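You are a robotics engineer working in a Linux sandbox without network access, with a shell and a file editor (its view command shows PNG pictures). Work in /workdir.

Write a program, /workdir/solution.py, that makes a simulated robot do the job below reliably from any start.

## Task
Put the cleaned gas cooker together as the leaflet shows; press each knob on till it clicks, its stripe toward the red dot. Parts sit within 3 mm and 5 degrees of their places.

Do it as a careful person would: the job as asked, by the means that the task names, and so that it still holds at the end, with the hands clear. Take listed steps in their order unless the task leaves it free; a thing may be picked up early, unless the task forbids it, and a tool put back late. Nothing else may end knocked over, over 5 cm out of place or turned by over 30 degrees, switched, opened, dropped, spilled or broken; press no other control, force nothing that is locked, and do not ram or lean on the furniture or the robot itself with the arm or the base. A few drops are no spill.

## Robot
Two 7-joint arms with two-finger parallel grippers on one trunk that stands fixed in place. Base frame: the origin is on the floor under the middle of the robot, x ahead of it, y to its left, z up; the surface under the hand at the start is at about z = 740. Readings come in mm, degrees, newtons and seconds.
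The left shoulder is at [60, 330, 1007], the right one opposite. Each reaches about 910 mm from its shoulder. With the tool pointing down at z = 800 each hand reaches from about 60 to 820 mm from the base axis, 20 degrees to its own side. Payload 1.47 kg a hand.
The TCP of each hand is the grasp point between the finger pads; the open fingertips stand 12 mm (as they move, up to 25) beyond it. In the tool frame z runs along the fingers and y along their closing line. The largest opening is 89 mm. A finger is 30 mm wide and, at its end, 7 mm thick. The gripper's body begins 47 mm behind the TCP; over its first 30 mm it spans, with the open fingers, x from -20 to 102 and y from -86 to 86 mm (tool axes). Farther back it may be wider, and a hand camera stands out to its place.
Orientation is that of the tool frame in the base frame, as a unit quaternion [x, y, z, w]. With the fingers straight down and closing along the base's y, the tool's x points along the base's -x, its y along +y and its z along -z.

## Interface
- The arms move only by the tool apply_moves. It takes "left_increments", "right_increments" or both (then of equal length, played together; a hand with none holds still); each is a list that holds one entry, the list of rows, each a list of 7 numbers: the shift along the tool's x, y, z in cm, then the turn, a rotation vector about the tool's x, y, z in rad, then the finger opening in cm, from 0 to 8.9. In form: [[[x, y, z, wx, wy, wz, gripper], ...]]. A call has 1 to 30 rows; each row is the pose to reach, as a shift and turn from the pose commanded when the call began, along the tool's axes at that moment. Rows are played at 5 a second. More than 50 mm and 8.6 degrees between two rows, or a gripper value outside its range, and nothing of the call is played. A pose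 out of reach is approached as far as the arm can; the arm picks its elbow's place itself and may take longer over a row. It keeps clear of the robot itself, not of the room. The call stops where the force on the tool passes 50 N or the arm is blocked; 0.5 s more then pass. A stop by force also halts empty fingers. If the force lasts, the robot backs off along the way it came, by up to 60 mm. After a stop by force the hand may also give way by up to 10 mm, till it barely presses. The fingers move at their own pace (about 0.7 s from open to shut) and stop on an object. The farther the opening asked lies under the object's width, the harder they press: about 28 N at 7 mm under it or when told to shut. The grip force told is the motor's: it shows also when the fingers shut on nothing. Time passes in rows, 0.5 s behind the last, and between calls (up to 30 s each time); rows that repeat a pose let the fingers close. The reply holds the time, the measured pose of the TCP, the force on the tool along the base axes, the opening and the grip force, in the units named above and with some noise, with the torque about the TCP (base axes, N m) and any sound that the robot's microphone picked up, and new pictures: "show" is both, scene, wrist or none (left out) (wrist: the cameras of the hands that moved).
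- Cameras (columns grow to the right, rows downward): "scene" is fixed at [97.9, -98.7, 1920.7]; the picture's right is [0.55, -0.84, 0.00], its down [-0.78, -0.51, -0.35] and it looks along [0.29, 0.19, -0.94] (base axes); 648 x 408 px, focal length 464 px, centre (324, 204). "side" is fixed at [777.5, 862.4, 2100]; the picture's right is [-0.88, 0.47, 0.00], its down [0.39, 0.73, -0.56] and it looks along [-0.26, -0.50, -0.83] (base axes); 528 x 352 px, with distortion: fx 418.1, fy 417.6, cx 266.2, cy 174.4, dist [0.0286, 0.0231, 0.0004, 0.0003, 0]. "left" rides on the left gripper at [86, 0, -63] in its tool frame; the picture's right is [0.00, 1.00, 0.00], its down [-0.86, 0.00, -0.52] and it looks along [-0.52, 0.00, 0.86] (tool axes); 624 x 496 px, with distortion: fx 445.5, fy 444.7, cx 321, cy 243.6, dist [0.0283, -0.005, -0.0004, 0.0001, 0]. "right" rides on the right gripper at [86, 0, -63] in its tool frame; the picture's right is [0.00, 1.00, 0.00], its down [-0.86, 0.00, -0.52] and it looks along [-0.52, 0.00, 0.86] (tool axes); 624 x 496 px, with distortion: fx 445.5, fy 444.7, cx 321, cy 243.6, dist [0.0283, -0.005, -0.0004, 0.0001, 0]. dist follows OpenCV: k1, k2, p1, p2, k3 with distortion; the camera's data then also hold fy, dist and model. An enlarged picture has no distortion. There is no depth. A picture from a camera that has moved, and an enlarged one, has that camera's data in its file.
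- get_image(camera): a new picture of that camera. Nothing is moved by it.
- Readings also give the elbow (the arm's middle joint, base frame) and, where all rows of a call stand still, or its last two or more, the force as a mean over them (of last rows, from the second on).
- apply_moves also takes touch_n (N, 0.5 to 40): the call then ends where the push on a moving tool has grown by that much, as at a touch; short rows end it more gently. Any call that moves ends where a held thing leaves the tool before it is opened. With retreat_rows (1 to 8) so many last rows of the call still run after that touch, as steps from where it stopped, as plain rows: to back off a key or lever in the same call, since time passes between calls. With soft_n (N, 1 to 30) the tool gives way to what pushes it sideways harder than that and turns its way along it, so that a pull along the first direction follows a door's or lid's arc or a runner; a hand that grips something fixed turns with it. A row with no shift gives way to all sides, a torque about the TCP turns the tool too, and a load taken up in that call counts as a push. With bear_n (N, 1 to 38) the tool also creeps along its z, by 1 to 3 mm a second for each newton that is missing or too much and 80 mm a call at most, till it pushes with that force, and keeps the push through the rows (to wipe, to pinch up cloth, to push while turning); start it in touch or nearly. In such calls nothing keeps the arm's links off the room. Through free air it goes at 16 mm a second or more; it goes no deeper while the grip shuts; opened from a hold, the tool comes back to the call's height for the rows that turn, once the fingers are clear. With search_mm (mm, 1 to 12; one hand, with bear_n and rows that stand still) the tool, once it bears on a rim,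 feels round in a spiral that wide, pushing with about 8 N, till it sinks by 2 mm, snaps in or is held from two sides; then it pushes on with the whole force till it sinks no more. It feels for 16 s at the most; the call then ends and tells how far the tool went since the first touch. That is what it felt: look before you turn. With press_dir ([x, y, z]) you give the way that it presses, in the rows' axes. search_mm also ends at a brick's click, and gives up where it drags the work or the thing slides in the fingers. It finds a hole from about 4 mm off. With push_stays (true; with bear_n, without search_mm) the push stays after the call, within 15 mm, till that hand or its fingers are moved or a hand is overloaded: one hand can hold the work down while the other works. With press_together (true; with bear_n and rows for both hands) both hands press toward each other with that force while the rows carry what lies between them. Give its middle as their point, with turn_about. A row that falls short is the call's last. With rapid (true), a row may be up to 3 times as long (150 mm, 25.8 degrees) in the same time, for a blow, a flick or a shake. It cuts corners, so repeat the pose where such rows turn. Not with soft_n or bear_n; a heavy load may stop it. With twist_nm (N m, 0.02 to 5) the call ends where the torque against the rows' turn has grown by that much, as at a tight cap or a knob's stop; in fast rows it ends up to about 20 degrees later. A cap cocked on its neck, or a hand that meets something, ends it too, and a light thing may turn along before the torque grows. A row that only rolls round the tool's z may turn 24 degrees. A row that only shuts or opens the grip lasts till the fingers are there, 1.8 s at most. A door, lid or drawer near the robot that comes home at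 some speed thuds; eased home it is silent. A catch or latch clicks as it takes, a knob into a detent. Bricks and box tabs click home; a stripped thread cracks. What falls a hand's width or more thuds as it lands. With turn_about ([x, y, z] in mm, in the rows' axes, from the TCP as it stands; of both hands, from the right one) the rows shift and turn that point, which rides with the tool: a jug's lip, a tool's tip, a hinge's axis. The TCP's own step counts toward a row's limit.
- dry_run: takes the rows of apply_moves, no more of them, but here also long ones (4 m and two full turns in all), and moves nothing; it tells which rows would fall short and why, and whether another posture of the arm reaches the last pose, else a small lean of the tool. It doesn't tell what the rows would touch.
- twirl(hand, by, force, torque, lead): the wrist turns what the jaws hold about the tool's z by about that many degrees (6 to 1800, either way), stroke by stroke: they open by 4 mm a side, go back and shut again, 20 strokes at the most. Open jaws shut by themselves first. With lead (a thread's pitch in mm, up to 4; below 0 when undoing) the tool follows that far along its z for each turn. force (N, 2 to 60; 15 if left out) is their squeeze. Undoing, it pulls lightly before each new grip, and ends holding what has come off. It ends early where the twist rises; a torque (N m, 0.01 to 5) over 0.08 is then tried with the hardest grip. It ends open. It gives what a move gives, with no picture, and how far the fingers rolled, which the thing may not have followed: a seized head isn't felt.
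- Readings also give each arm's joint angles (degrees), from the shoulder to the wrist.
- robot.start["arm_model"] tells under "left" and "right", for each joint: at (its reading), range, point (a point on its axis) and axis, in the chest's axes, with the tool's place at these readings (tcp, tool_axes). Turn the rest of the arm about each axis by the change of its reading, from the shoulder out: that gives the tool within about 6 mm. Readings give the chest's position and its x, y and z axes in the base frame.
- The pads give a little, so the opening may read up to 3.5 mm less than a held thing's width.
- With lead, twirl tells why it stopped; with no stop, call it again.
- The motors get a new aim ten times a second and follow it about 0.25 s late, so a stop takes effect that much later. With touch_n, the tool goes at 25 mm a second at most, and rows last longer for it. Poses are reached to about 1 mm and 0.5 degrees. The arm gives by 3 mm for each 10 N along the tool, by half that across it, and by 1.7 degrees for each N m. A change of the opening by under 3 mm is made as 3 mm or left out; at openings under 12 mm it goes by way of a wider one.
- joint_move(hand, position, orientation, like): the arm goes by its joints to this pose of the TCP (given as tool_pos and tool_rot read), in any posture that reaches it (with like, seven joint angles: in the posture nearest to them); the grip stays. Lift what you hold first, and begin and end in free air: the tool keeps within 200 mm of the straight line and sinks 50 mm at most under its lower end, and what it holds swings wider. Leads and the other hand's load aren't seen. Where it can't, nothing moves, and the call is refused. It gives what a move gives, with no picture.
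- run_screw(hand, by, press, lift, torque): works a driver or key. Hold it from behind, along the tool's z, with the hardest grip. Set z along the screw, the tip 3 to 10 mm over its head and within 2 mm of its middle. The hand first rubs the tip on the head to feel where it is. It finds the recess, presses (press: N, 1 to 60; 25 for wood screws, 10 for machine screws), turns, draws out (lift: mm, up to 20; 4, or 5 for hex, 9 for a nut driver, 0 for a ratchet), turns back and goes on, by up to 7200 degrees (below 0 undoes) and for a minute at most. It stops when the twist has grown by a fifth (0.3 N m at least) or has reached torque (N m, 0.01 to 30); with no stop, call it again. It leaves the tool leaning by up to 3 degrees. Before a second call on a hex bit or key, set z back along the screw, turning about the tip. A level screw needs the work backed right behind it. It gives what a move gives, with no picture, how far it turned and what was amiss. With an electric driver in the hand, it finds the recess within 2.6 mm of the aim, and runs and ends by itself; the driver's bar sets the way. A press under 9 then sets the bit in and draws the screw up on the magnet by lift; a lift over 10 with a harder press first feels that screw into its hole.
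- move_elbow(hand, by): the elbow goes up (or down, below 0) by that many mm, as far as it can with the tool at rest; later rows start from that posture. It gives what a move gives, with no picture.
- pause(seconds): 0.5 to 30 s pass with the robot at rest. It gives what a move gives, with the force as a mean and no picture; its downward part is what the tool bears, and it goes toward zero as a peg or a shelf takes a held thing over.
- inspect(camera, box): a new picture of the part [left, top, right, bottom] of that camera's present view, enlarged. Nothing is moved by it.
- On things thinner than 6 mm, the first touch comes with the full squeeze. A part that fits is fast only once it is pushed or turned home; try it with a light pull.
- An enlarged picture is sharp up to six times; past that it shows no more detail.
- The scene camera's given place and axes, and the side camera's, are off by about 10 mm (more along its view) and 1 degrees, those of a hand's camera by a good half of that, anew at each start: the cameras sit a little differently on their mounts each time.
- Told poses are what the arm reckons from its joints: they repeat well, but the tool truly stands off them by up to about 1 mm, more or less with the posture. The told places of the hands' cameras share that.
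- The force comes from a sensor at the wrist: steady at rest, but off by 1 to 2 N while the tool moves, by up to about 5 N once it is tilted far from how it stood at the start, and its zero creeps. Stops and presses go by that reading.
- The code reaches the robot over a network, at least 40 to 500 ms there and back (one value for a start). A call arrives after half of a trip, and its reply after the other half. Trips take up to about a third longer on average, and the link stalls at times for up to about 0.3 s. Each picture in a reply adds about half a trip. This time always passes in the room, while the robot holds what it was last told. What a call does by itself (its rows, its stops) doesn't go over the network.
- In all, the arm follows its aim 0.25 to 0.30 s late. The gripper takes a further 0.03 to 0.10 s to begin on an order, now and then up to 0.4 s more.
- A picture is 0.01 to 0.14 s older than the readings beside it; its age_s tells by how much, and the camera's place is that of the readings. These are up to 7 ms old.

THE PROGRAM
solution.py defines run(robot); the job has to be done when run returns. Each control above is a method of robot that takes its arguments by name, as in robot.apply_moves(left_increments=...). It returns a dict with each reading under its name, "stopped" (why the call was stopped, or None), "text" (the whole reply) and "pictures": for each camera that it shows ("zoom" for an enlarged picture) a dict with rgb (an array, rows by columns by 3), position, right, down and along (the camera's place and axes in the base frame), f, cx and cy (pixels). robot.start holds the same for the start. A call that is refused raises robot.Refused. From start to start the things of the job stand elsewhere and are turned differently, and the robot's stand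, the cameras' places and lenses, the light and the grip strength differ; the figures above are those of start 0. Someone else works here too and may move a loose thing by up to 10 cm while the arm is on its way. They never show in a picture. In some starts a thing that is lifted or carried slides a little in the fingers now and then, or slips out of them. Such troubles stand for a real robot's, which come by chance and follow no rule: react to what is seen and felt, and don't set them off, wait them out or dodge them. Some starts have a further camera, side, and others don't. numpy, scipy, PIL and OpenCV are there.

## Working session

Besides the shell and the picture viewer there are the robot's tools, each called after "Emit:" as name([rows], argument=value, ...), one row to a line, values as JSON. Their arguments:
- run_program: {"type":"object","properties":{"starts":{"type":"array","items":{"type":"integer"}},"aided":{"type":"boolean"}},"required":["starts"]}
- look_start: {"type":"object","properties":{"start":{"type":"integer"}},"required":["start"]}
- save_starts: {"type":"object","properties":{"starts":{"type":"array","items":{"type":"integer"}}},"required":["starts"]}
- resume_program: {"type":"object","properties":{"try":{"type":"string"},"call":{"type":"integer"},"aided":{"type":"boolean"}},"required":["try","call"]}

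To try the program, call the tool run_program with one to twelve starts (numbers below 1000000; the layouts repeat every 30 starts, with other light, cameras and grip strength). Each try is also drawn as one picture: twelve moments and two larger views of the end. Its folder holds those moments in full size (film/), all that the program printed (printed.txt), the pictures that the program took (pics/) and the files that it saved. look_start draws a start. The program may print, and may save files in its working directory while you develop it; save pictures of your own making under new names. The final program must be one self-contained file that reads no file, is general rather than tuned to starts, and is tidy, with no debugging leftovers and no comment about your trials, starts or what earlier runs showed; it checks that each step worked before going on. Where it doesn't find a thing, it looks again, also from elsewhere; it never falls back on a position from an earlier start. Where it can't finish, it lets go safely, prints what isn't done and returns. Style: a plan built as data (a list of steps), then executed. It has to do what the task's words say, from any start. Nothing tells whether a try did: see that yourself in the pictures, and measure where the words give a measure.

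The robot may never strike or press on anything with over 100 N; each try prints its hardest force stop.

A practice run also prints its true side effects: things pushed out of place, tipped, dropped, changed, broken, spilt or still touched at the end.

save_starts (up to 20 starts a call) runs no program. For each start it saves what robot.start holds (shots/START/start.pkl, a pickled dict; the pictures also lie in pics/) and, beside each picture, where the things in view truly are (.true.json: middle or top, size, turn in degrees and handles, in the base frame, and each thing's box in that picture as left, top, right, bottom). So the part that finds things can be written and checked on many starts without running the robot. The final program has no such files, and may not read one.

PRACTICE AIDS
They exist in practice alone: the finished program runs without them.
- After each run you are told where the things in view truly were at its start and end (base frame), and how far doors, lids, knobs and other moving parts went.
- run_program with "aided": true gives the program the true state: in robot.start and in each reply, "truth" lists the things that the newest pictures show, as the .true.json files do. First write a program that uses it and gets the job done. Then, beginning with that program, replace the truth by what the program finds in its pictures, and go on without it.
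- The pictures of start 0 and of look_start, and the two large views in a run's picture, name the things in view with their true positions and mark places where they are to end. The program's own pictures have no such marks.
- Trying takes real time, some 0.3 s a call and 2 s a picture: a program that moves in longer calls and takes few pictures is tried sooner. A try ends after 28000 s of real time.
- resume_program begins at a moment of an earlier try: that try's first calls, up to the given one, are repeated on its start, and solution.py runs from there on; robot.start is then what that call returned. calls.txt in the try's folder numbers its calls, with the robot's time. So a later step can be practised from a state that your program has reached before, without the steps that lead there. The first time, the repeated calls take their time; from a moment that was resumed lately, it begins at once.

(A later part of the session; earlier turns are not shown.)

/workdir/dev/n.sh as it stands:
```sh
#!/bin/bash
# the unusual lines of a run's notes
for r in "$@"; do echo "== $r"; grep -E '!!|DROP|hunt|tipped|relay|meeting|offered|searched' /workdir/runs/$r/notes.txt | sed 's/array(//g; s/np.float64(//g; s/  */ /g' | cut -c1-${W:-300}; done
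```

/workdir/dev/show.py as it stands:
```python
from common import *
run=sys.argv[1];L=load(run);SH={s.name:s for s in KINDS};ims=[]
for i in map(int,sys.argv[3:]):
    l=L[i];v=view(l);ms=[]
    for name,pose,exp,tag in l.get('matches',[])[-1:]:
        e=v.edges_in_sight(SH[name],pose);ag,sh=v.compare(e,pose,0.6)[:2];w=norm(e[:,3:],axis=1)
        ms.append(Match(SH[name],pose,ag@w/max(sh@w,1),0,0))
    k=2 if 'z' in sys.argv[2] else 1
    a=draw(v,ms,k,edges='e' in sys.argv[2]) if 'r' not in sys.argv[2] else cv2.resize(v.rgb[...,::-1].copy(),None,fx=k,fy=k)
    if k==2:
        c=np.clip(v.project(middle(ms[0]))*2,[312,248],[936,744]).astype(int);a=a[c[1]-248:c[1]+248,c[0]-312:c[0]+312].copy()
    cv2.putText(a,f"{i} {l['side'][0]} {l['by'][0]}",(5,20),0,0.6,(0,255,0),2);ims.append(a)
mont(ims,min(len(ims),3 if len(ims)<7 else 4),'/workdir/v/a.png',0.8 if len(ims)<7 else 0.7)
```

Emit:
run_program(starts=[4,5,6,7,8,9,10,11], aided=true)

```text
start 4: the program ran to its end; ended at 926 s after 464 calls; force stops 0; side effects: none; picture: runs/016_start4/film.png
truly, at the start (base frame, mm): small drip bowl middle [438.0, 446.0, 747.0], turned 88.0 degrees; brass mixing tube middle [431.0, 346.0, 756.0], turned -107.0 degrees; small burner crown middle [500.0, -301.0, 753.0], turned 49.0 degrees; small burner cap middle [588.0, -329.0, 748.0], turned -158.0 degrees; pan support middle [681.0, 505.0, 770.0], turned 172.0 degrees; chrome knob ring middle [430.0, 258.0, 744.0], turned -105.0 degrees; large drip bowl middle [469.0, -135.0, 747.0], turned -85.0 degrees; brass mixing tube middle [382.0, -236.0, 756.0], turned 126.0 degrees; large burner crown middle [521.0, 574.0, 753.0], turned -99.0 degrees; large burner cap middle [420.0, 630.0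, 748.0], turned -51.0 degrees; pan support middle [750.0, -227.0, 770.0], turned -157.0 degrees; chrome knob ring middle [412.0, 6.0, 744.0], turned -113.0 degrees; gas knob middle [435.0, 182.0, 753.0], turned -156.0 degrees; gas knob middle [417.0, 106.0, 753.0], turned -27.0 degrees; two-ring gas cooker middle [605.0, 150.0, 782.0], turned -90.0 degrees
truly, at the end (base frame, mm): small drip bowl middle [624.0, 250.0, 813.0], turned 66.0 degrees; brass mixing tube middle [623.0, 49.0, 824.0], turned -131.0 degrees; small burner crown middle [624.0, 250.0, 830.0], turned 90.0 degrees; small burner cap middle [623.0, 250.0, 844.0], turned -2.0 degrees; pan support middle [622.0, 250.0, 832.0], turned -180.0 degrees; chrome knob ring middle [511.0, 250.0, 806.0], turned 15.0 degrees; large drip bowl middle [624.0, 50.0, 813.0], turned -85.0 degrees; brass mixing tube middle [623.0, 250.0, 824.0], turned 175.0 degrees; large burner crown middle [623.0, 49.0, 830.0], turned -147.0 degrees; large burner cap middle [623.0, 49.0, 844.0], turned -111.0 degrees; pan support middle [622.0, 50.0, 832.0], turned 180.0 degrees; chrome knob ring middle [511.0, 51.0, 806.0], turned -78.0 degrees; gas knob middle [511.0, 250.0, 824.0], turned -90.0 degrees; gas knob middle [511.0, 50.0, 824.0], turned -90.0 degrees
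small drip bowl: it is not where it was seen
small drip bowl: the fingers met something on their way down
last checks [True, True, True, True]
cpu 133 pictures 97

start 5: the program ran to its end; ended at 880 s after 433 calls; force stops 0; side effects: none; picture: runs/016_start5/film.png
truly, at the start (base frame, mm): small drip bowl middle [373.0, 374.0, 747.0], turned -91.0 degrees; brass mixing tube middle [565.0, 301.0, 756.0], turned -174.0 degrees; small burner crown middle [416.0, -417.0, 753.0], turned -77.0 degrees; small burner cap middle [387.0, -504.0, 748.0], turned 160.0 degrees; pan support middle [724.0, 413.0, 770.0], turned -179.0 degrees; chrome knob ring middle [384.0, 92.0, 744.0], turned -89.0 degrees; large drip bowl middle [452.0, -298.0, 747.0], turned -96.0 degrees; brass mixing tube middle [679.0, -192.0, 756.0], turned 90.0 degrees; large burner crown middle [558.0, 465.0, 753.0], turned 162.0 degrees; large burner cap middle [371.0, 523.0, 748.0], turned 18.0 degrees; pan support middle [634.0, -376.0, 770.0], turned -88.0 degrees; chrome knob ring middle [370.0, -87.0, 744.0], turned -126.0 degrees; gas knob middle [349.0, -6.0, 753.0], turned -100.0 degrees; gas knob middle [360.0, 264.0, 753.0], turned -90.0 degrees; two-ring gas cooker middle [555.0, 50.0, 782.0], turned -90.0 degrees
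truly, at the end (base frame, mm): small drip bowl middle [574.0, 150.0, 813.0], turned -126.0 degrees; brass mixing tube middle [573.0, 150.0, 824.0], turned 170.0 degrees; small burner crown middle [573.0, 151.0, 830.0], turned -25.0 degrees; small burner cap middle [573.0, 151.0, 844.0], turned -128.0 degrees; pan support middle [573.0, 151.0, 832.0], turned -180.0 degrees; chrome knob ring middle [461.0, 151.0, 806.0], turned -88.0 degrees; large drip bowl middle [574.0, -50.0, 813.0], turned -132.0 degrees; brass mixing tube middle [574.0, -49.0, 824.0], turned 30.0 degrees; large burner crown middle [573.0, -50.0, 830.0], turned 112.0 degrees; large burner cap middle [574.0, -50.0, 844.0], turned -53.0 degrees; pan support middle [573.0, -50.0, 832.0], turned -90.0 degrees; chrome knob ring middle [462.0, -50.0, 806.0], turned -138.0 degrees; gas knob middle [461.0, -50.0, 824.0], turned -90.0 degrees; gas knob middle [461.0, 150.0, 824.0], turned -90.0 degrees
pan support: stopped in row 6 (left hand): the held thing left the tool; the commanded pose is now the measured one
last checks [True, True, True, True]
cpu 253 pictures 89

start 6: the program ran to its end; ended at 902 s after 478 calls; force stops 0; side effects: none; picture: runs/016_start6/film.png
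truly, at the start (base frame, mm): small drip bowl middle [350.0, 444.0, 747.0], turned 35.0 degrees; brass mixing tube middle [239.0, 285.0, 756.0], turned -56.0 degrees; small burner crown middle [319.0, -303.0, 753.0], turned 4.0 degrees; small burner cap middle [401.0, -422.0, 748.0], turned -85.0 degrees; pan support middle [601.0, 444.0, 770.0], turned 37.0 degrees; chrome knob ring middle [263.0, 218.0, 744.0], turned -102.0 degrees; large drip bowl middle [352.0, -179.0, 747.0], turned -87.0 degrees; brass mixing tube middle [241.0, -143.0, 756.0], turned 179.0 degrees; large burner crown middle [392.0, 581.0, 753.0], turned -72.0 degrees; large burner cap middle [275.0, 600.0, 748.0], turned -113.0 degrees; pan support middle [556.0, -263.0, 770.0], turned -123.0 degrees; chrome knob ring middle [275.0, -41.0, 744.0], turned -115.0 degrees; gas knob middle [256.0, 142.0, 753.0], turned -171.0 degrees; gas knob middle [250.0, 74.0, 753.0], turned -39.0 degrees; two-ring gas cooker middle [455.0, 100.0, 782.0], turned -90.0 degrees; gas cooker leaflet middle [777.0, 67.0, 873.0], turned -89.0 degrees
truly, at the end (base frame, mm): small drip bowl middle [473.0, 200.0, 813.0], turned 41.0 degrees; brass mixing tube middle [474.0, 200.0, 824.0], turned -71.0 degrees; small burner crown middle [473.0, 201.0, 830.0], turned 65.0 degrees; small burner cap middle [473.0, 200.0, 844.0], turned -25.0 degrees; pan support middle [472.0, 201.0, 832.0], turned 0.0 degrees; chrome knob ring middle [362.0, 200.0, 806.0], turned -78.0 degrees; large drip bowl middle [473.0, 0.0, 813.0], turned -98.0 degrees; brass mixing tube middle [473.0, -1.0, 824.0], turned -145.0 degrees; large burner crown middle [474.0, 0.0, 830.0], turned -146.0 degrees; large burner cap middle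 [474.0, 1.0, 844.0], turned 167.0 degrees; pan support middle [473.0, 1.0, 832.0], turned -90.0 degrees; chrome knob ring middle [360.0, 0.0, 806.0], turned -126.0 degrees; gas knob middle [361.0, 200.0, 824.0], turned -90.0 degrees; gas knob middle [361.0, 0.0, 824.0], turned -90.0 degrees
small drip bowl: stopped in row 18 (left hand): the held thing left the tool; the commanded pose is now the measured one
DRY right [ 291. -600. 1077.] [236. 274. 820.] [-50. 355. 317.  -1.] [ 74. 578.  54.  -2.] [-39.3, -24.4, -8.2, 122.4, -3.3, 81.7, 3.7] 35 right hand would fall short: row 16 (row 16: the arm would meet the other arm; short by 5.0 mm and 1.0 degrees; another posture of the arm reaches the last pose)
mixing tube: it is not where it was seen
last checks [True, True, True, True]
cpu 116 pictures 96

start 7: the program ran to its end; ended at 692 s after 396 calls; force stops 0; side effects: none; picture: runs/016_start7/film.png
truly, at the start (base frame, mm): small drip bowl middle [410.0, 400.0, 747.0], turned -90.0 degrees; brass mixing tube middle [352.0, 278.0, 756.0], turned -2.0 degrees; small burner crown middle [533.0, -158.0, 753.0], turned 66.0 degrees; small burner cap middle [478.0, -403.0, 748.0], turned 139.0 degrees; pan support middle [708.0, 484.0, 770.0], turned 71.0 degrees; chrome knob ring middle [381.0, 211.0, 744.0], turned -122.0 degrees; large drip bowl middle [386.0, -216.0, 747.0], turned 96.0 degrees; brass mixing tube middle [381.0, -100.0, 756.0], turned 111.0 degrees; large burner crown middle [373.0, 515.0, 753.0], turned 153.0 degrees; large burner cap middle [528.0, 392.0, 748.0], turned 43.0 degrees; pan support middle [705.0, -269.0, 770.0], turned -138.0 degrees; chrome knob ring middle [362.0, -8.0, 744.0], turned -72.0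 degrees; gas knob middle [360.0, 111.0, 753.0], turned -160.0 degrees; gas knob middle [320.0, 397.0, 753.0], turned 169.0 degrees; two-ring gas cooker middle [555.0, 100.0, 782.0], turned -90.0 degrees
truly, at the end (base frame, mm): small drip bowl middle [574.0, 200.0, 813.0], turned -126.0 degrees; brass mixing tube middle [573.0, 200.0, 824.0], turned -2.0 degrees; small burner crown middle [573.0, 200.0, 830.0], turned 103.0 degrees; small burner cap middle [573.0, 201.0, 844.0], turned -161.0 degrees; pan support middle [573.0, 200.0, 832.0], turned 90.0 degrees; chrome knob ring middle [461.0, 200.0, 806.0], turned 10.0 degrees; large drip bowl middle [573.0, 1.0, 813.0], turned 109.0 degrees; brass mixing tube middle [573.0, 0.0, 824.0], turned 111.0 degrees; large burner crown middle [574.0, 0.0, 830.0], turned 90.0 degrees; large burner cap middle [574.0, 1.0, 844.0], turned -5.0 degrees; pan support middle [573.0, 0.0, 832.0], turned 180.0 degrees; chrome knob ring middle [461.0, 0.0, 806.0], turned -96.0 degrees; gas knob middle [461.0, 200.0, 824.0], turned -90.0 degrees; gas knob middle [461.0, 0.0, 824.0], turned -90.0 degrees
last checks [True, True, True, True]
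cpu 69 pictures 82

start 8: the program ran to its end; ended at 964 s after 466 calls; force stops 0; side effects: none; picture: runs/016_start8/film.png
truly, at the start (base frame, mm): small drip bowl middle [516.0, 418.0, 747.0], turned -80.0 degrees; brass mixing tube middle [390.0, 335.0, 756.0], turned -149.0 degrees; small burner crown middle [494.0, -360.0, 753.0], turned -80.0 degrees; small burner cap middle [384.0, -177.0, 748.0], turned -74.0 degrees; pan support middle [730.0, 465.0, 770.0], turned -3.0 degrees; chrome knob ring middle [411.0, 248.0, 744.0], turned 109.0 degrees; large drip bowl middle [508.0, -214.0, 747.0], turned 176.0 degrees; brass mixing tube middle [501.0, -486.0, 756.0], turned -5.0 degrees; large burner crown middle [533.0, 567.0, 753.0], turned -113.0 degrees; large burner cap middle [419.0, 536.0, 748.0], turned -93.0 degrees; pan support middle [745.0, -243.0, 770.0], turned -35.0 degrees; chrome knob ring middle [389.0, -61.0, 744.0], turned 109.0 degrees; gas knob middle [430.0, 134.0, 753.0], turned 173.0 degrees; gas knob middle [446.0, 7.0, 753.0], turned -2.0 degrees; two-ring gas cooker middle [605.0, 100.0, 782.0], turned -90.0 degrees
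truly, at the end (base frame, mm): small drip bowl middle [624.0, 199.0, 813.0], turned -103.0 degrees; brass mixing tube middle [624.0, 0.0, 824.0], turned 175.0 degrees; small burner crown middle [624.0, 200.0, 830.0], turned -39.0 degrees; small burner cap middle [623.0, 200.0, 844.0], turned -27.0 degrees; pan support middle [623.0, 201.0, 832.0], turned 0.0 degrees; chrome knob ring middle [511.0, 200.0, 806.0], turned 24.0 degrees; large drip bowl middle [625.0, 0.0, 813.0], turned -172.0 degrees; brass mixing tube middle [624.0, 201.0, 824.0], turned 67.0 degrees; large burner crown middle [624.0, 0.0, 830.0], turned -169.0 degrees; large burner cap middle [624.0, 0.0, 844.0], turned -153.0 degrees; pan support middle [625.0, 1.0, 832.0], turned 0.0 degrees; chrome knob ring middle [512.0, 0.0, 806.0], turned 136.0 degrees; gas knob middle [511.0, 200.0, 824.0], turned -90.0 degrees; gas knob middle [512.0, 0.0, 824.0], turned -90.0 degrees
pan support: stopped in row 5 (left hand): the held thing left the tool; the commanded pose is now the measured one
knob: the fingers met something on their way down
last checks [True, True, True, True]
cpu 355 pictures 96

start 9: the program ran to its end; ended at 1099 s after 518 calls; force stops 0; side effects: none; picture: runs/016_start9/film.png
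truly, at the start (base frame, mm): small drip bowl middle [341.0, 474.0, 747.0], turned -109.0 degrees; brass mixing tube middle [393.0, 612.0, 756.0], turned 128.0 degrees; small burner crown middle [382.0, -410.0, 753.0], turned -177.0 degrees; small burner cap middle [354.0, -258.0, 748.0], turned -165.0 degrees; pan support middle [606.0, 575.0, 770.0], turned -34.0 degrees; chrome knob ring middle [313.0, 195.0, 744.0], turned -6.0 degrees; large drip bowl middle [360.0, -150.0, 747.0], turned -90.0 degrees; brass mixing tube middle [276.0, -51.0, 756.0], turned -50.0 degrees; large burner crown middle [600.0, 401.0, 753.0], turned -99.0 degrees; large burner cap middle [306.0, 665.0, 748.0], turned -148.0 degrees; pan support middle [515.0, -244.0, 770.0], turned 90.0 degrees; chrome knob ring middle [326.0, 42.0, 744.0], turned -165.0 degrees; gas knob middle [338.0, -45.0, 753.0], turned 152.0 degrees; gas knob middle [299.0, 110.0, 753.0], turned -7.0 degrees; two-ring gas cooker middle [505.0, 150.0, 782.0], turned -90.0 degrees
truly, at the end (base frame, mm): small drip bowl middle [523.0, 249.0, 813.0], turned -145.0 degrees; brass mixing tube middle [523.0, 249.0, 824.0], turned 80.0 degrees; small burner crown middle [458.0, -447.0, 753.0], turned -178.0 degrees; small burner cap middle [354.0, -258.0, 748.0], turned -165.0 degrees; pan support middle [524.0, 250.0, 832.0], turned -90.0 degrees; chrome knob ring middle [411.0, 250.0, 806.0], turned 113.0 degrees; large drip bowl middle [524.0, 49.0, 813.0], turned -78.0 degrees; brass mixing tube middle [523.0, 49.0, 824.0], turned -26.0 degrees; large burner crown middle [523.0, 49.0, 830.0], turned -79.0 degrees; large burner cap middle [523.0, 50.0, 844.0], turned 128.0 degrees; pan support middle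 [522.0, 50.0, 832.0], turned 90.0 degrees; chrome knob ring middle [411.0, 50.0, 806.0], turned -153.0 degrees; gas knob middle [411.0, 50.0, 824.0], turned -90.0 degrees; gas knob middle [411.0, 250.0, 824.0], turned -90.0 degrees
: the arm would meet the other arm; short by 22.0 mm and 3.0 degrees; no clear posture reaches the last pose from here)
DRY left [ 290.  601. 1076.] [ 127. -462.  799.] [ 50. 356. 316.   0.] [-79. 613. -57.  10.] [-18.1, -26.8, -24.3, 122.0, -10.9, 82.9, 11.1] 42 left hand would fall short: row 17, 18, 19, 20, 21 (row 17: the arm would meet the robot's body; short by 56.0 mm and 7.0 degrees; no clear posture reaches the last pose from here; it does with the tool turned by [-13.0, 19.0, -20.0] degrees about the base axes)
small burner crown: the left hand found no way to its goal
DRY left [ 290.  601. 1076.] [ 118. -463.  801.] [ 50. 356. 316.   0.] [-84. 610. -43.  -4.] [-18.1, -26.8, -24.3, 122.0, -10.9, 82.9, 11.1] 42 left hand would fall short: row 16, 17, 18, 19, 20, 21 (row 16: the arm would meet the other arm; short by 46.0 mm and 6.0 degrees; no clear posture reaches the last pose from here)
DRY left [ 290.  601. 1076.] [ 113. -463.  801.] [ 50. 356. 316.   0.] [-87. 607. -45. -11.] [-18.1, -26.8, -24.3, 122.0, -10.9, 82.9, 11.1] 42 left hand would fall short: row 15, 16, 17, 18, 19, 20, 21 (row 15: the arm would meet the other arm; short by 11.0 mm and 2.0 degrees; no clear posture reaches the last pose from here)
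DRY left [ 290.  601. 1076.] [ 123. -463.  800.] [ 50. 356. 316.   0.] [-82. 612. -47.   2.] [-18.1, -26.8, -24.3, 122.0, -10.9, 82.9, 11.1] 42 left hand would fall short: row 16, 17, 18, 19, 20, 21 (row 16: the arm would meet the other arm; short by 11.0 mm and 1.0 degrees; no clear posture reaches the last pose from here; it does with the tool turned by [-7.0, 19.0, -22.0] degrees about the base axes)
DRY left [ 290.  601. 1076.] [ 108. -462.  799.] [ 50. 356. 316.   0.] [-89. 604. -53. -18.] [-18.1, -26.8, -24.3, 122.0, -10.9, 82.9, 11.1] 42 left hand would fall short: row 15, 16, 17, 18, 19, 20, 21 (row 15: the arm would meet the other arm; short by 22.0 mm and 3.0 degrees; no clear posture reaches the last pose from here)
DRY left [ 290.  601. 1076.] [ 127. -462.  799.] [ 50. 356. 316.   0.] [-79. 613. -57.  10.] [-18.1, -26.8, -24.3, 122.0, -10.9, 82.9, 11.1] 42 left hand would fall short: row 17, 18, 19, 20, 21 (row 17: the arm would meet the robot's body; short by 56.0 mm and 7.0 degrees; no clear posture reaches the last pose from here; it does with the tool turned by [-13.0, 19.0, -20.0] degrees about the base axes)
small burner crown: the left hand found no way to its goal
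Not done small burner crown small
cpu 211 pictures 115

start 10: the program ran to its end; ended at 884 s after 429 calls; force stops 0; side effects: none; picture: runs/016_start10/film.png
truly, at the start (base frame, mm): small drip bowl middle [603.0, 274.0, 747.0], turned -89.0 degrees; brass mixing tube middle [513.0, 304.0, 756.0], turned -39.0 degrees; small burner crown middle [482.0, -492.0, 753.0], turned 133.0 degrees; small burner cap middle [573.0, -441.0, 748.0], turned -35.0 degrees; pan support middle [783.0, 333.0, 770.0], turned -35.0 degrees; chrome knob ring middle [479.0, 241.0, 744.0], turned 8.0 degrees; large drip bowl middle [526.0, -284.0, 747.0], turned -4.0 degrees; brass mixing tube middle [626.0, -247.0, 756.0], turned -172.0 degrees; large burner crown middle [663.0, 504.0, 753.0], turned 47.0 degrees; large burner cap middle [488.0, 521.0, 748.0], turned 87.0 degrees; pan support middle [844.0, -361.0, 770.0], turned 6.0 degrees; chrome knob ring middle [464.0, -150.0, 744.0], turned -109.0 degrees; gas knob middle [473.0, 64.0, 753.0], turned 106.0 degrees; gas knob middle [451.0, -26.0, 753.0], turned -145.0 degrees; two-ring gas cooker middle [655.0, 0.0, 782.0], turned -90.0 degrees
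truly, at the end (base frame, mm): small drip bowl middle [674.0, 100.0, 813.0], turned -101.0 degrees; brass mixing tube middle [673.0, 100.0, 824.0], turned -57.0 degrees; small burner crown middle [673.0, 100.0, 830.0], turned -166.0 degrees; small burner cap middle [673.0, 101.0, 844.0], turned 13.0 degrees; pan support middle [672.0, 101.0, 832.0], turned 0.0 degrees; chrome knob ring middle [561.0, 101.0, 806.0], turned -16.0 degrees; large drip bowl middle [672.0, -99.0, 813.0], turned 21.0 degrees; large burner crown middle [674.0, -100.0, 830.0], turned 0.0 degrees; large burner cap middle [674.0, -100.0, 844.0], turned 27.0 degrees; pan support middle [673.0, -100.0, 832.0], turned 0.0 degrees; chrome knob ring middle [562.0, -99.0, 806.0], turned 130.0 degrees; gas knob middle [561.0, 100.0, 824.0], turned -90.0 degrees; gas knob middle [561.0, -100.0, 824.0], turned -90.0 degrees
mixing tube: it is not where it was seen
last checks [True, True, True, True]
cpu 81 pictures 88

start 11: the program ran to its end; ended at 1090 s after 540 calls; force stops 0; side effects: none; picture: runs/016_start11/film.png
truly, at the start (base frame, mm): small drip bowl middle [410.0, 416.0, 747.0], turned 142.0 degrees; brass mixing tube middle [299.0, 578.0, 756.0], turned -46.0 degrees; small burner crown middle [438.0, -386.0, 753.0], turned -167.0 degrees; small burner cap middle [286.0, -382.0, 748.0], turned -74.0 degrees; pan support middle [717.0, 445.0, 770.0], turned -37.0 degrees; chrome knob ring middle [323.0, 217.0, 744.0], turned 56.0 degrees; large drip bowl middle [378.0, -188.0, 747.0], turned 94.0 degrees; brass mixing tube middle [479.0, -197.0, 756.0], turned 97.0 degrees; large burner crown middle [489.0, 566.0, 753.0], turned -143.0 degrees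; large burner cap middle [330.0, 657.0, 748.0], turned 128.0 degrees; pan support middle [695.0, -228.0, 770.0], turned -176.0 degrees; chrome knob ring middle [326.0, -24.0, 744.0], turned -76.0 degrees; gas knob middle [304.0, 143.0, 753.0], turned -147.0 degrees; gas knob middle [337.0, 73.0, 753.0], turned 54.0 degrees; two-ring gas cooker middle [505.0, 100.0, 782.0], turned -90.0 degrees
truly, at the end (base frame, mm): small drip bowl middle [522.0, 200.0, 813.0], turned 105.0 degrees; brass mixing tube middle [523.0, 201.0, 824.0], turned -117.0 degrees; small burner crown middle [523.0, 201.0, 830.0], turned -102.0 degrees; small burner cap middle [523.0, 201.0, 844.0], turned 117.0 degrees; pan support middle [524.0, 200.0, 832.0], turned 0.0 degrees; chrome knob ring middle [411.0, 200.0, 806.0], turned 64.0 degrees; large drip bowl middle [522.0, 1.0, 813.0], turned 107.0 degrees; brass mixing tube middle [523.0, 0.0, 824.0], turned 128.0 degrees; large burner crown middle [523.0, 0.0, 830.0], turned 101.0 degrees; large burner cap middle [524.0, 1.0, 844.0], turned 44.0 degrees; pan support middle [523.0, 0.0, 832.0], turned 180.0 degrees; chrome knob ring middle [411.0, -1.0, 806.0], turned -76.0 degrees; gas knob middle [411.0, 200.0, 824.0], turned -90.0 degrees; gas knob middle [411.0, 0.0, 824.0], turned -90.0 degrees
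mixing tube: it is not where it was seen
mixing tube: stopped in row 9 (left hand): the held thing left the tool; the commanded pose is now the measured one
large burner crown: stopped in row 9 (left hand): the held thing left the tool; the commanded pose is now the measured one
large burner crown: stopped in row 12 (left hand): the held thing left the tool; the commanded pose is now the measured one
knob ring: stopped in row 3 (right hand): the held thing left the tool; the commanded pose is now the measured one
last checks [True, True, True, True]
cpu 187 pictures 114
```

```bash
cd /workdir && W=260 dev/n.sh 016_start9 | grep -v DRY | head -30; W=260 dev/n.sh 016_start{4,5,6,8,10,11} | grep -v DRY; grep -c . runs/016_start10/notes.txt; grep -n -i "tube" runs/016_start10/notes.txt | cut -c1-200
```

```text
== 016_start9
[44] !! small burner crown: it is not where it was seen
[46] hunt small burner crown [ 381.5 -410.4 770.5] scan [([ 267.3, -373.1, 748.2]), 70, 0.55), 436), ([ 269.7, -411. , 758.3]), 71, 0.52), 393), ([ 330.4, -524.6, 770.3]), 86, 0.6), 377)] truth [[458.0, -447.0, 753.0]]
[49] hunt small burner crown [ 330.4 -524.6 770.3] examine [([ 328.5, -527.8, 761.7]), 73, 0.5), 548)] truth [[458.0, -447.0, 753.0]]
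[52] hunt small burner crown [ 494.4 -533.4 773.1] examine [([ 487. , -540.2, 765.9]), 85, 0.39), 236)] truth [[458.0, -447.0, 753.0]]
[54] hunt small burner crown [ 303.7 -399.7 770.5] scan [([ 421.4, -261.7, 747.1]), 63, 0.52), 406), ([ 317.6, -524. , 766.4]), 84, 0.57), 335), ([ 180.8, -326.2, 752.1]), 69, 0.47), 328)] truth [[458.0, -447.0, 753.0]]
[57] hunt small burner crown [ 317.6 -524. 766.4] examine [([ 325.7, -526.4, 756.9]), 72, 0.41), 346)] truth [[458.0, -447.0, 753.0]]
[60] hunt small burner crown [ 265.2 -400.2 782.2] examine [([ 262.7, -400.4, 757.7]), 89, 0.38), 230)] truth [[458.0, -447.0, 753.0]]
[63] hunt small burner crown [ 235.7 -426.5 784.7] examine [([ 235.6, -419. , 795.4]), 85, 0.52), 323)] truth [[458.0, -447.0, 753.0]]
[63] relay small burner crown right [ 222.7 -419. 794.4] 45.00000000000001
[64] !! small burner crown: it is not where it was seen
[66] hunt small burner crown [ 235.6 -419. 770.5] scan [([ 106.3, -544.8, 773. ]), 63, 0.66), 339), ([ 317.2, -524.4, 758.1]), 65, 0.45), 290), ([ 226. , -394. , 770.3]), 83, 0.43), 260)] truth [[458.0, -447.0, 753.0]]
[69] hunt small burner crown [ 106.3 -544.8 773. ] examine [([ 98.6, -542. , 774.6]), 109, 0.45), 255), ([ 113. , -539.8, 780.3]), 110, 0.16), -153)] truth [[458.0, -447.0, 753.0]]
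[72] hunt small burner crown [ 226. -394. 770.3] examine [([ 219.2, -390.3, 781.7]), 46, 0.35), 177)] truth [[458.0, -447.0, 753.0]]
[75] hunt small burner crown [ 107.5 -500. 774.9] examine [([ 108.2, -502.6, 763.9]), 73, 0.52), 315)] truth [[458.0, -447.0, 753.0]]
[77] hunt small burner crown [ 303.7 -399.7 770.5] scan [([ 405.2, -524.3, 758.1]), 70, 0.62), 387), ([ 421.6, -266.5, 746.2]), 63, 0.49), 363), ([ 180.8, -308.1, 752.7]), 69, 0.46), 309)] truth [[458.0, -447.0, 753.0]]
[80] hunt small burner crown [ 263.1 -343.2 764.8] examine [([ 258.1, -340.9, 760.6]), 96, 0.57), 571)] truth [[458.0, -447.0, 753.0]]
[83] hunt small burner crown [ 317.8 -523.6 767.8] examine [([ 314.4, -534.4, 766.6]), 108, 0.39), 170)] truth [[458.0, -447.0, 753.0]]
[86] hunt small burner crown [ 265. -398.4 778.6] examine [([ 262.7, -391.3, 753. ]), 90, 0.42), 363), ([ 257.2, -411.1, 778.5]), 85, 0.2), -53)] truth [[458.0, -447.0, 753.0]]
[86] !! small burner crown: the left hand found no way to its goal
[86] !! small burner crown: the left hand found no way to its goal
[86] !! small burner crown: the left hand found no way to its goal
[86] !! small burner crown: the left hand found no way to its goal
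[86] !! Not done small burner crown small
[114] !! cpu 211 pictures 115
== 016_start4
[22] !! small drip bowl: it is not where it was seen
[24] hunt small drip bowl [437.5 445. 770. ] scan [([506.6, 437. , 747.5]), 0, 0.85), 1194)] truth [[506.0, 438.0, 747.0]]
[27] hunt small drip bowl [506.6 437. 747.5] examine [([507.4, 436.9, 747.9]), 0, 0.86), 1840)] truth [[506.0, 438.0, 747.0]]
[28] !! small drip bowl: the fingers met something on their way down
[30] hunt small drip bowl [506. 436.5 770. ] scan [([506.7, 436.9, 747.6]), 0, 0.83), 1170)] truth [[506.0, 438.0, 747.0]]
[33] hunt small drip bowl [506.7 436.9 747.6] examine [([507. , 436.8, 747.4]), 0, 0.88), 1885)] truth [[506.0, 438.0, 747.0]]
[57] relay small burner cap right [ 586.9 -329.6 740. ] 0.0
[96] !! last checks [True, True, True, True]
[96] !! cpu 133 pictures 97
== 016_start5
[55] !! pan support: stopped in row 6 (left hand): the held thing left the tool; the commanded pose is now the measured one
[55] DROP pan support [636.7 411.6 807. ]
[57] hunt pan support [636.7 411.6 769.9] scan [([691.6, 412.9, 769.7]), 0, 0.68), 1707), ([579.3, 287.3, 876.2]), 38, 0.06), -307)] truth [[691.0, 413.0, 770.0], [634.0, -376.0, 770.0]]
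[60] hunt pan support [691.6 412.9 769.7] examine [([691.4, 412.6, 769.5]), 0, 0.6), 1849)] truth [[691.0, 413.0, 770.0], [634.0, -376.0, 770.0]]
[88] !! last checks [True, True, True, True]
[88] !! cpu 253 pictures 89
== 016_start6
[23] !! small drip bowl: stopped in row 18 (left hand): the held thing left the tool; the commanded pose is now the measured one
[23] DROP small drip bowl [474.2 200.1 850.3]
[25] hunt small drip bowl [474.2 200.1 770.8] scan [([457.2, 194.7, 827.2]), 20, 0.85), 1206)] truth [[457.0, 195.0, 827.0]]
[28] hunt small drip bowl [457.2 194.7 827.2] examine [([457.4, 194.6, 827.8]), 20, 0.89), 1931)] truth [[457.0, 195.0, 827.0]]
[42] !! mixing tube: it is not where it was seen
[44] hunt mixing tube [239.6 285.7 770.8] scan [([277.1, 368.3, 754.1]), 0, 0.68), 230), ([183.6, 398.6, 742.8]), 92, 0.37), 78), ([179.8, 362.3, 754.2]), 84, 0.32), 42)] truth [[276.0, 367.0, 756.0], [473.0, -1.0, 824.0]]
[47] hunt mixing tube [277.1 368.3 754.1] examine [([276.6, 367.5, 756.3]), 0, 0.77), 387)] truth [[276.0, 367.0, 756.0], [473.0, -1.0, 824.0]]
[95] !! last checks [True, True, True, True]
[95] !! cpu 116 pictures 96
== 016_start8
[56] !! pan support: stopped in row 5 (left hand): the held thing left the tool; the commanded pose is now the measured one
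[56] DROP pan support [686.7 460.7 810.1]
[58] hunt pan support [686.7 460.7 770.4] scan [([716.4, 466.9, 769.5]), 0, 0.67), 1669), ([583.2, 335.9, 885. ]), 40, 0.12), -146)] truth [[716.0, 467.0, 770.0], [745.0, -243.0, 770.0]]
[61] hunt pan support [716.4 466.9 769.5] examine [([716.3, 467. , 770. ]), 0, 0.63), 1872)] truth [[716.0, 467.0, 770.0], [745.0, -243.0, 770.0]]
[82] !! knob: the fingers met something on their way down
[84] hunt knob [445.7 7.1 770.4] scan [([445.7, 7.4, 753.6]), 1, 0.66), 155), ([557.6, 47.7, 824.4]), 92, 0.36), 36), ([510.6, -7.7, 840.2]), 58, 0.31), 28)] truth [[511.0, 200.0, 824.0], [446.0, 7.0, 753.0]]
[87] hunt knob [445.7 7.4 753.6] examine [([445.7, 7.4, 753.5]), 1, 0.71), 274)] truth [[511.0, 200.0, 824.0], [446.0, 7.0, 753.0]]
[95] !! last checks [True, True, True, True]
[95] !! cpu 355 pictures 96
== 016_start10
[34] !! mixing tube: it is not where it was seen
[36] hunt mixing tube [514.4 304.2 771. ] scan [([448.9, 312.6, 756.7]), 1, 0.7), 236), ([519.4, 185.9, 815.9]), 79, 0.35), 64), ([387.5, 430.2, 750.9]), 105, 0.32), 46)] truth [[448.0, 312.0, 756.0], [674.0, -99.0, 824.0]]
[39] hunt mixing tube [448.9 312.6 756.7] examine [([448.4, 313.1, 756.8]), 1, 0.76), 401)] truth [[448.0, 312.0, 756.0], [674.0, -99.0, 824.0]]
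[87] !! last checks [True, True, True, True]
[87] !! cpu 81 pictures 88
== 016_start11
[30] !! mixing tube: it is not where it was seen
[32] hunt mixing tube [ 477.7 -196.5 770.5] scan [([ 412.8, -220.2, 756.6]), 1, 0.7), 240), ([ 606.4, -262.8, 756.6]), 69, 0.26), 3), ([ 609.9, -222.5, 754. ]), 63, 0.24), -8)] truth [[299.0, 578.0, 756.0], [414.0, -220.0, 756.0]]
[35] hunt mixing tube [ 412.8 -220.2 756.6] examine [([ 413.1, -220.4, 756.3]), 0, 0.77), 383)] truth [[299.0, 578.0, 756.0], [414.0, -220.0, 756.0]]
[41] !! mixing tube: stopped in row 9 (left hand): the held thing left the tool; the commanded pose is now the measured one
[41] DROP mixing tube [372.9 451.9 792.8]
[43] hunt mixing tube [372.9 451.9 770.5] scan [([341.2, 506.9, 756.6]), 2, 0.65), 212), ([488.6, 565.6, 750.2]), 138, 0.29), 24), ([489.4, 567. , 748.6]), 30, 0.28), 19)] truth [[341.0, 507.0, 756.0], [523.0, -1.0, 824.0]]
[46] hunt mixing tube [341.2 506.9 756.6] examine [([341.5, 506.7, 756.3]), 0, 0.74), 367)] truth [[341.0, 507.0, 756.0], [523.0, -1.0, 824.0]]
[52] !! large burner crown: stopped in row 9 (left hand): the held thing left the tool; the commanded pose is now the measured one
[52] DROP large burner crown [499.1 401. 790.4]
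[54] hunt large burner crown [499.1 401. 770.5] scan [([492.6, 472.3, 753.5]), 1, 0.66), 690), ([620.8, 400.2, 782.3]), 83, 0.59), 381), ([579. , 271.4, 835.5]), 67, 0.53), 338)] truth [[493.0, 473.0, 753.0]]
[57] hunt large burner crown [492.6 472.3 753.5] examine [([492.7, 472.6, 753.4]), 0, 0.85), 1588)] truth [[493.0, 473.0, 753.0]]
[59] !! large burner crown: stopped in row 12 (left hand): the held thing left the tool; the commanded pose is now the measured one
[59] DROP large burner crown [504.1 298.3 851.7]
[61] hunt large burner crown [504.1 298.3 770.5] scan [([500.2, 355.1, 753. ]), 1, 0.61), 617), ([470.7, 214.3, 850.5]), 83, 0.52), 444), ([584.6, 212.6, 823.1]), 68, 0.6), 441)] truth [[500.0, 355.0, 753.0]]
[64] hunt large burner crown [500.2 355.1 753. ] examine [([500.5, 355.1, 753.4]), 0, 0.84), 1533)] truth [[500.0, 355.0, 753.0]]
[96] !! knob ring: stopped in row 3 (right hand): the held thing left the tool; the commanded pose is now the measured one
[96] DROP knob ring [411.4 198.4 832.1]
[98] hunt knob ring [411.4 198.4 770.5] scan [([410.8, 199.3, 806.4]), 1, 0.55), 253), ([442.9, 162.6, 830.5]), 108, 0.45), 132), ([441.9, 232.2, 832.9]), 108, 0.4), 98)] truth [[411.0, 200.0, 806.0], [411.0, -1.0, 806.0]]
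[101] hunt knob ring [410.8 199.3 806.4] examine [([411. , 199.4, 806.4]), 0, 0.62), 464)] truth [[411.0, 200.0, 806.0], [411.0, -1.0, 806.0]]
[113] !! last checks [True, True, True, True]
[113] !! cpu 187 pictures 114
142
20:[29] direct mixing tube right [ 628.1 -247.   741. ] 0.0
21:[30] see mixing tube share 0.79 seen 1.00 [-2.1  0.8  0.   0.   0.   0. ]
22:[31] see mixing tube share 0.81 seen 1.00 [-0.1  0.2  0.   0.   0.   0. ]
24:[32] held mixing tube share 0.82 seen 0.62 [-0.8  0.2 -0.6  0.1  0.2 -0.1]
27:[33] seat0 mixing tube share 0.72 seen 1.00 [0.7 0.1 0.  0.  0.  0. ]
28:[33] seat1 mixing tube share 0.73 seen 1.00 [ 0.7 -0.1 -0.5 -0.3 -0.6  0. ]
29:[33] direct mixing tube left [514.4 304.2 741. ] 0.0
30:[34] see mixing tube share 0.06 seen 1.00 [-8.6 -4.4  0.   0.   0.   0. ]
31:[34] !! mixing tube: it is not where it was seen
32:[36] hunt mixing tube [514.4 304.2 771. ] scan [(array([448.9, 312.6, 756.7]), 1, np.float64(0.7), 236), (array([519.4, 185.9, 815.9]), 79, np.float64(0.35), 64), (array([387.5, 430.2, 750.9]), 105
33:[39] hunt mixing tube [448.9 312.6 756.7] examine [(array([448.4, 313.1, 756.8]), 1, np.float64(0.76), 401)] truth [[448.0, 312.0, 756.0], [674.0, -99.0, 824.0]]
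34:[39] direct mixing tube left [448.6 313.1 740.8] 12.000000000000018
35:[40] see mixing tube share 0.76 seen 1.00 [ 0.1 -0.1 -0.  -0.   0.   0. ]
36:[41] see mixing tube share 0.72 seen 1.00 [ 0.1  0.1 -0.  -0.   0.   0. ]
38:[42] held mixing tube share 0.65 seen 0.68 [-1.1 -0.1 -1.   0.   0.5 -0.1]
41:[43] seat0 mixing tube share 0.78 seen 1.00 [ 0.3 -0.8  0.   0.   0.   0. ]
42:[43] seat1 mixing tube share 0.78 seen 1.00 [-0.  -0.6 -0.6  0.4  0.2  0. ]
```

```bash
cd /workdir/dev && python3 show.py 016_start9 e 45 46 47 48 49 80
```

```text
(no output)
```

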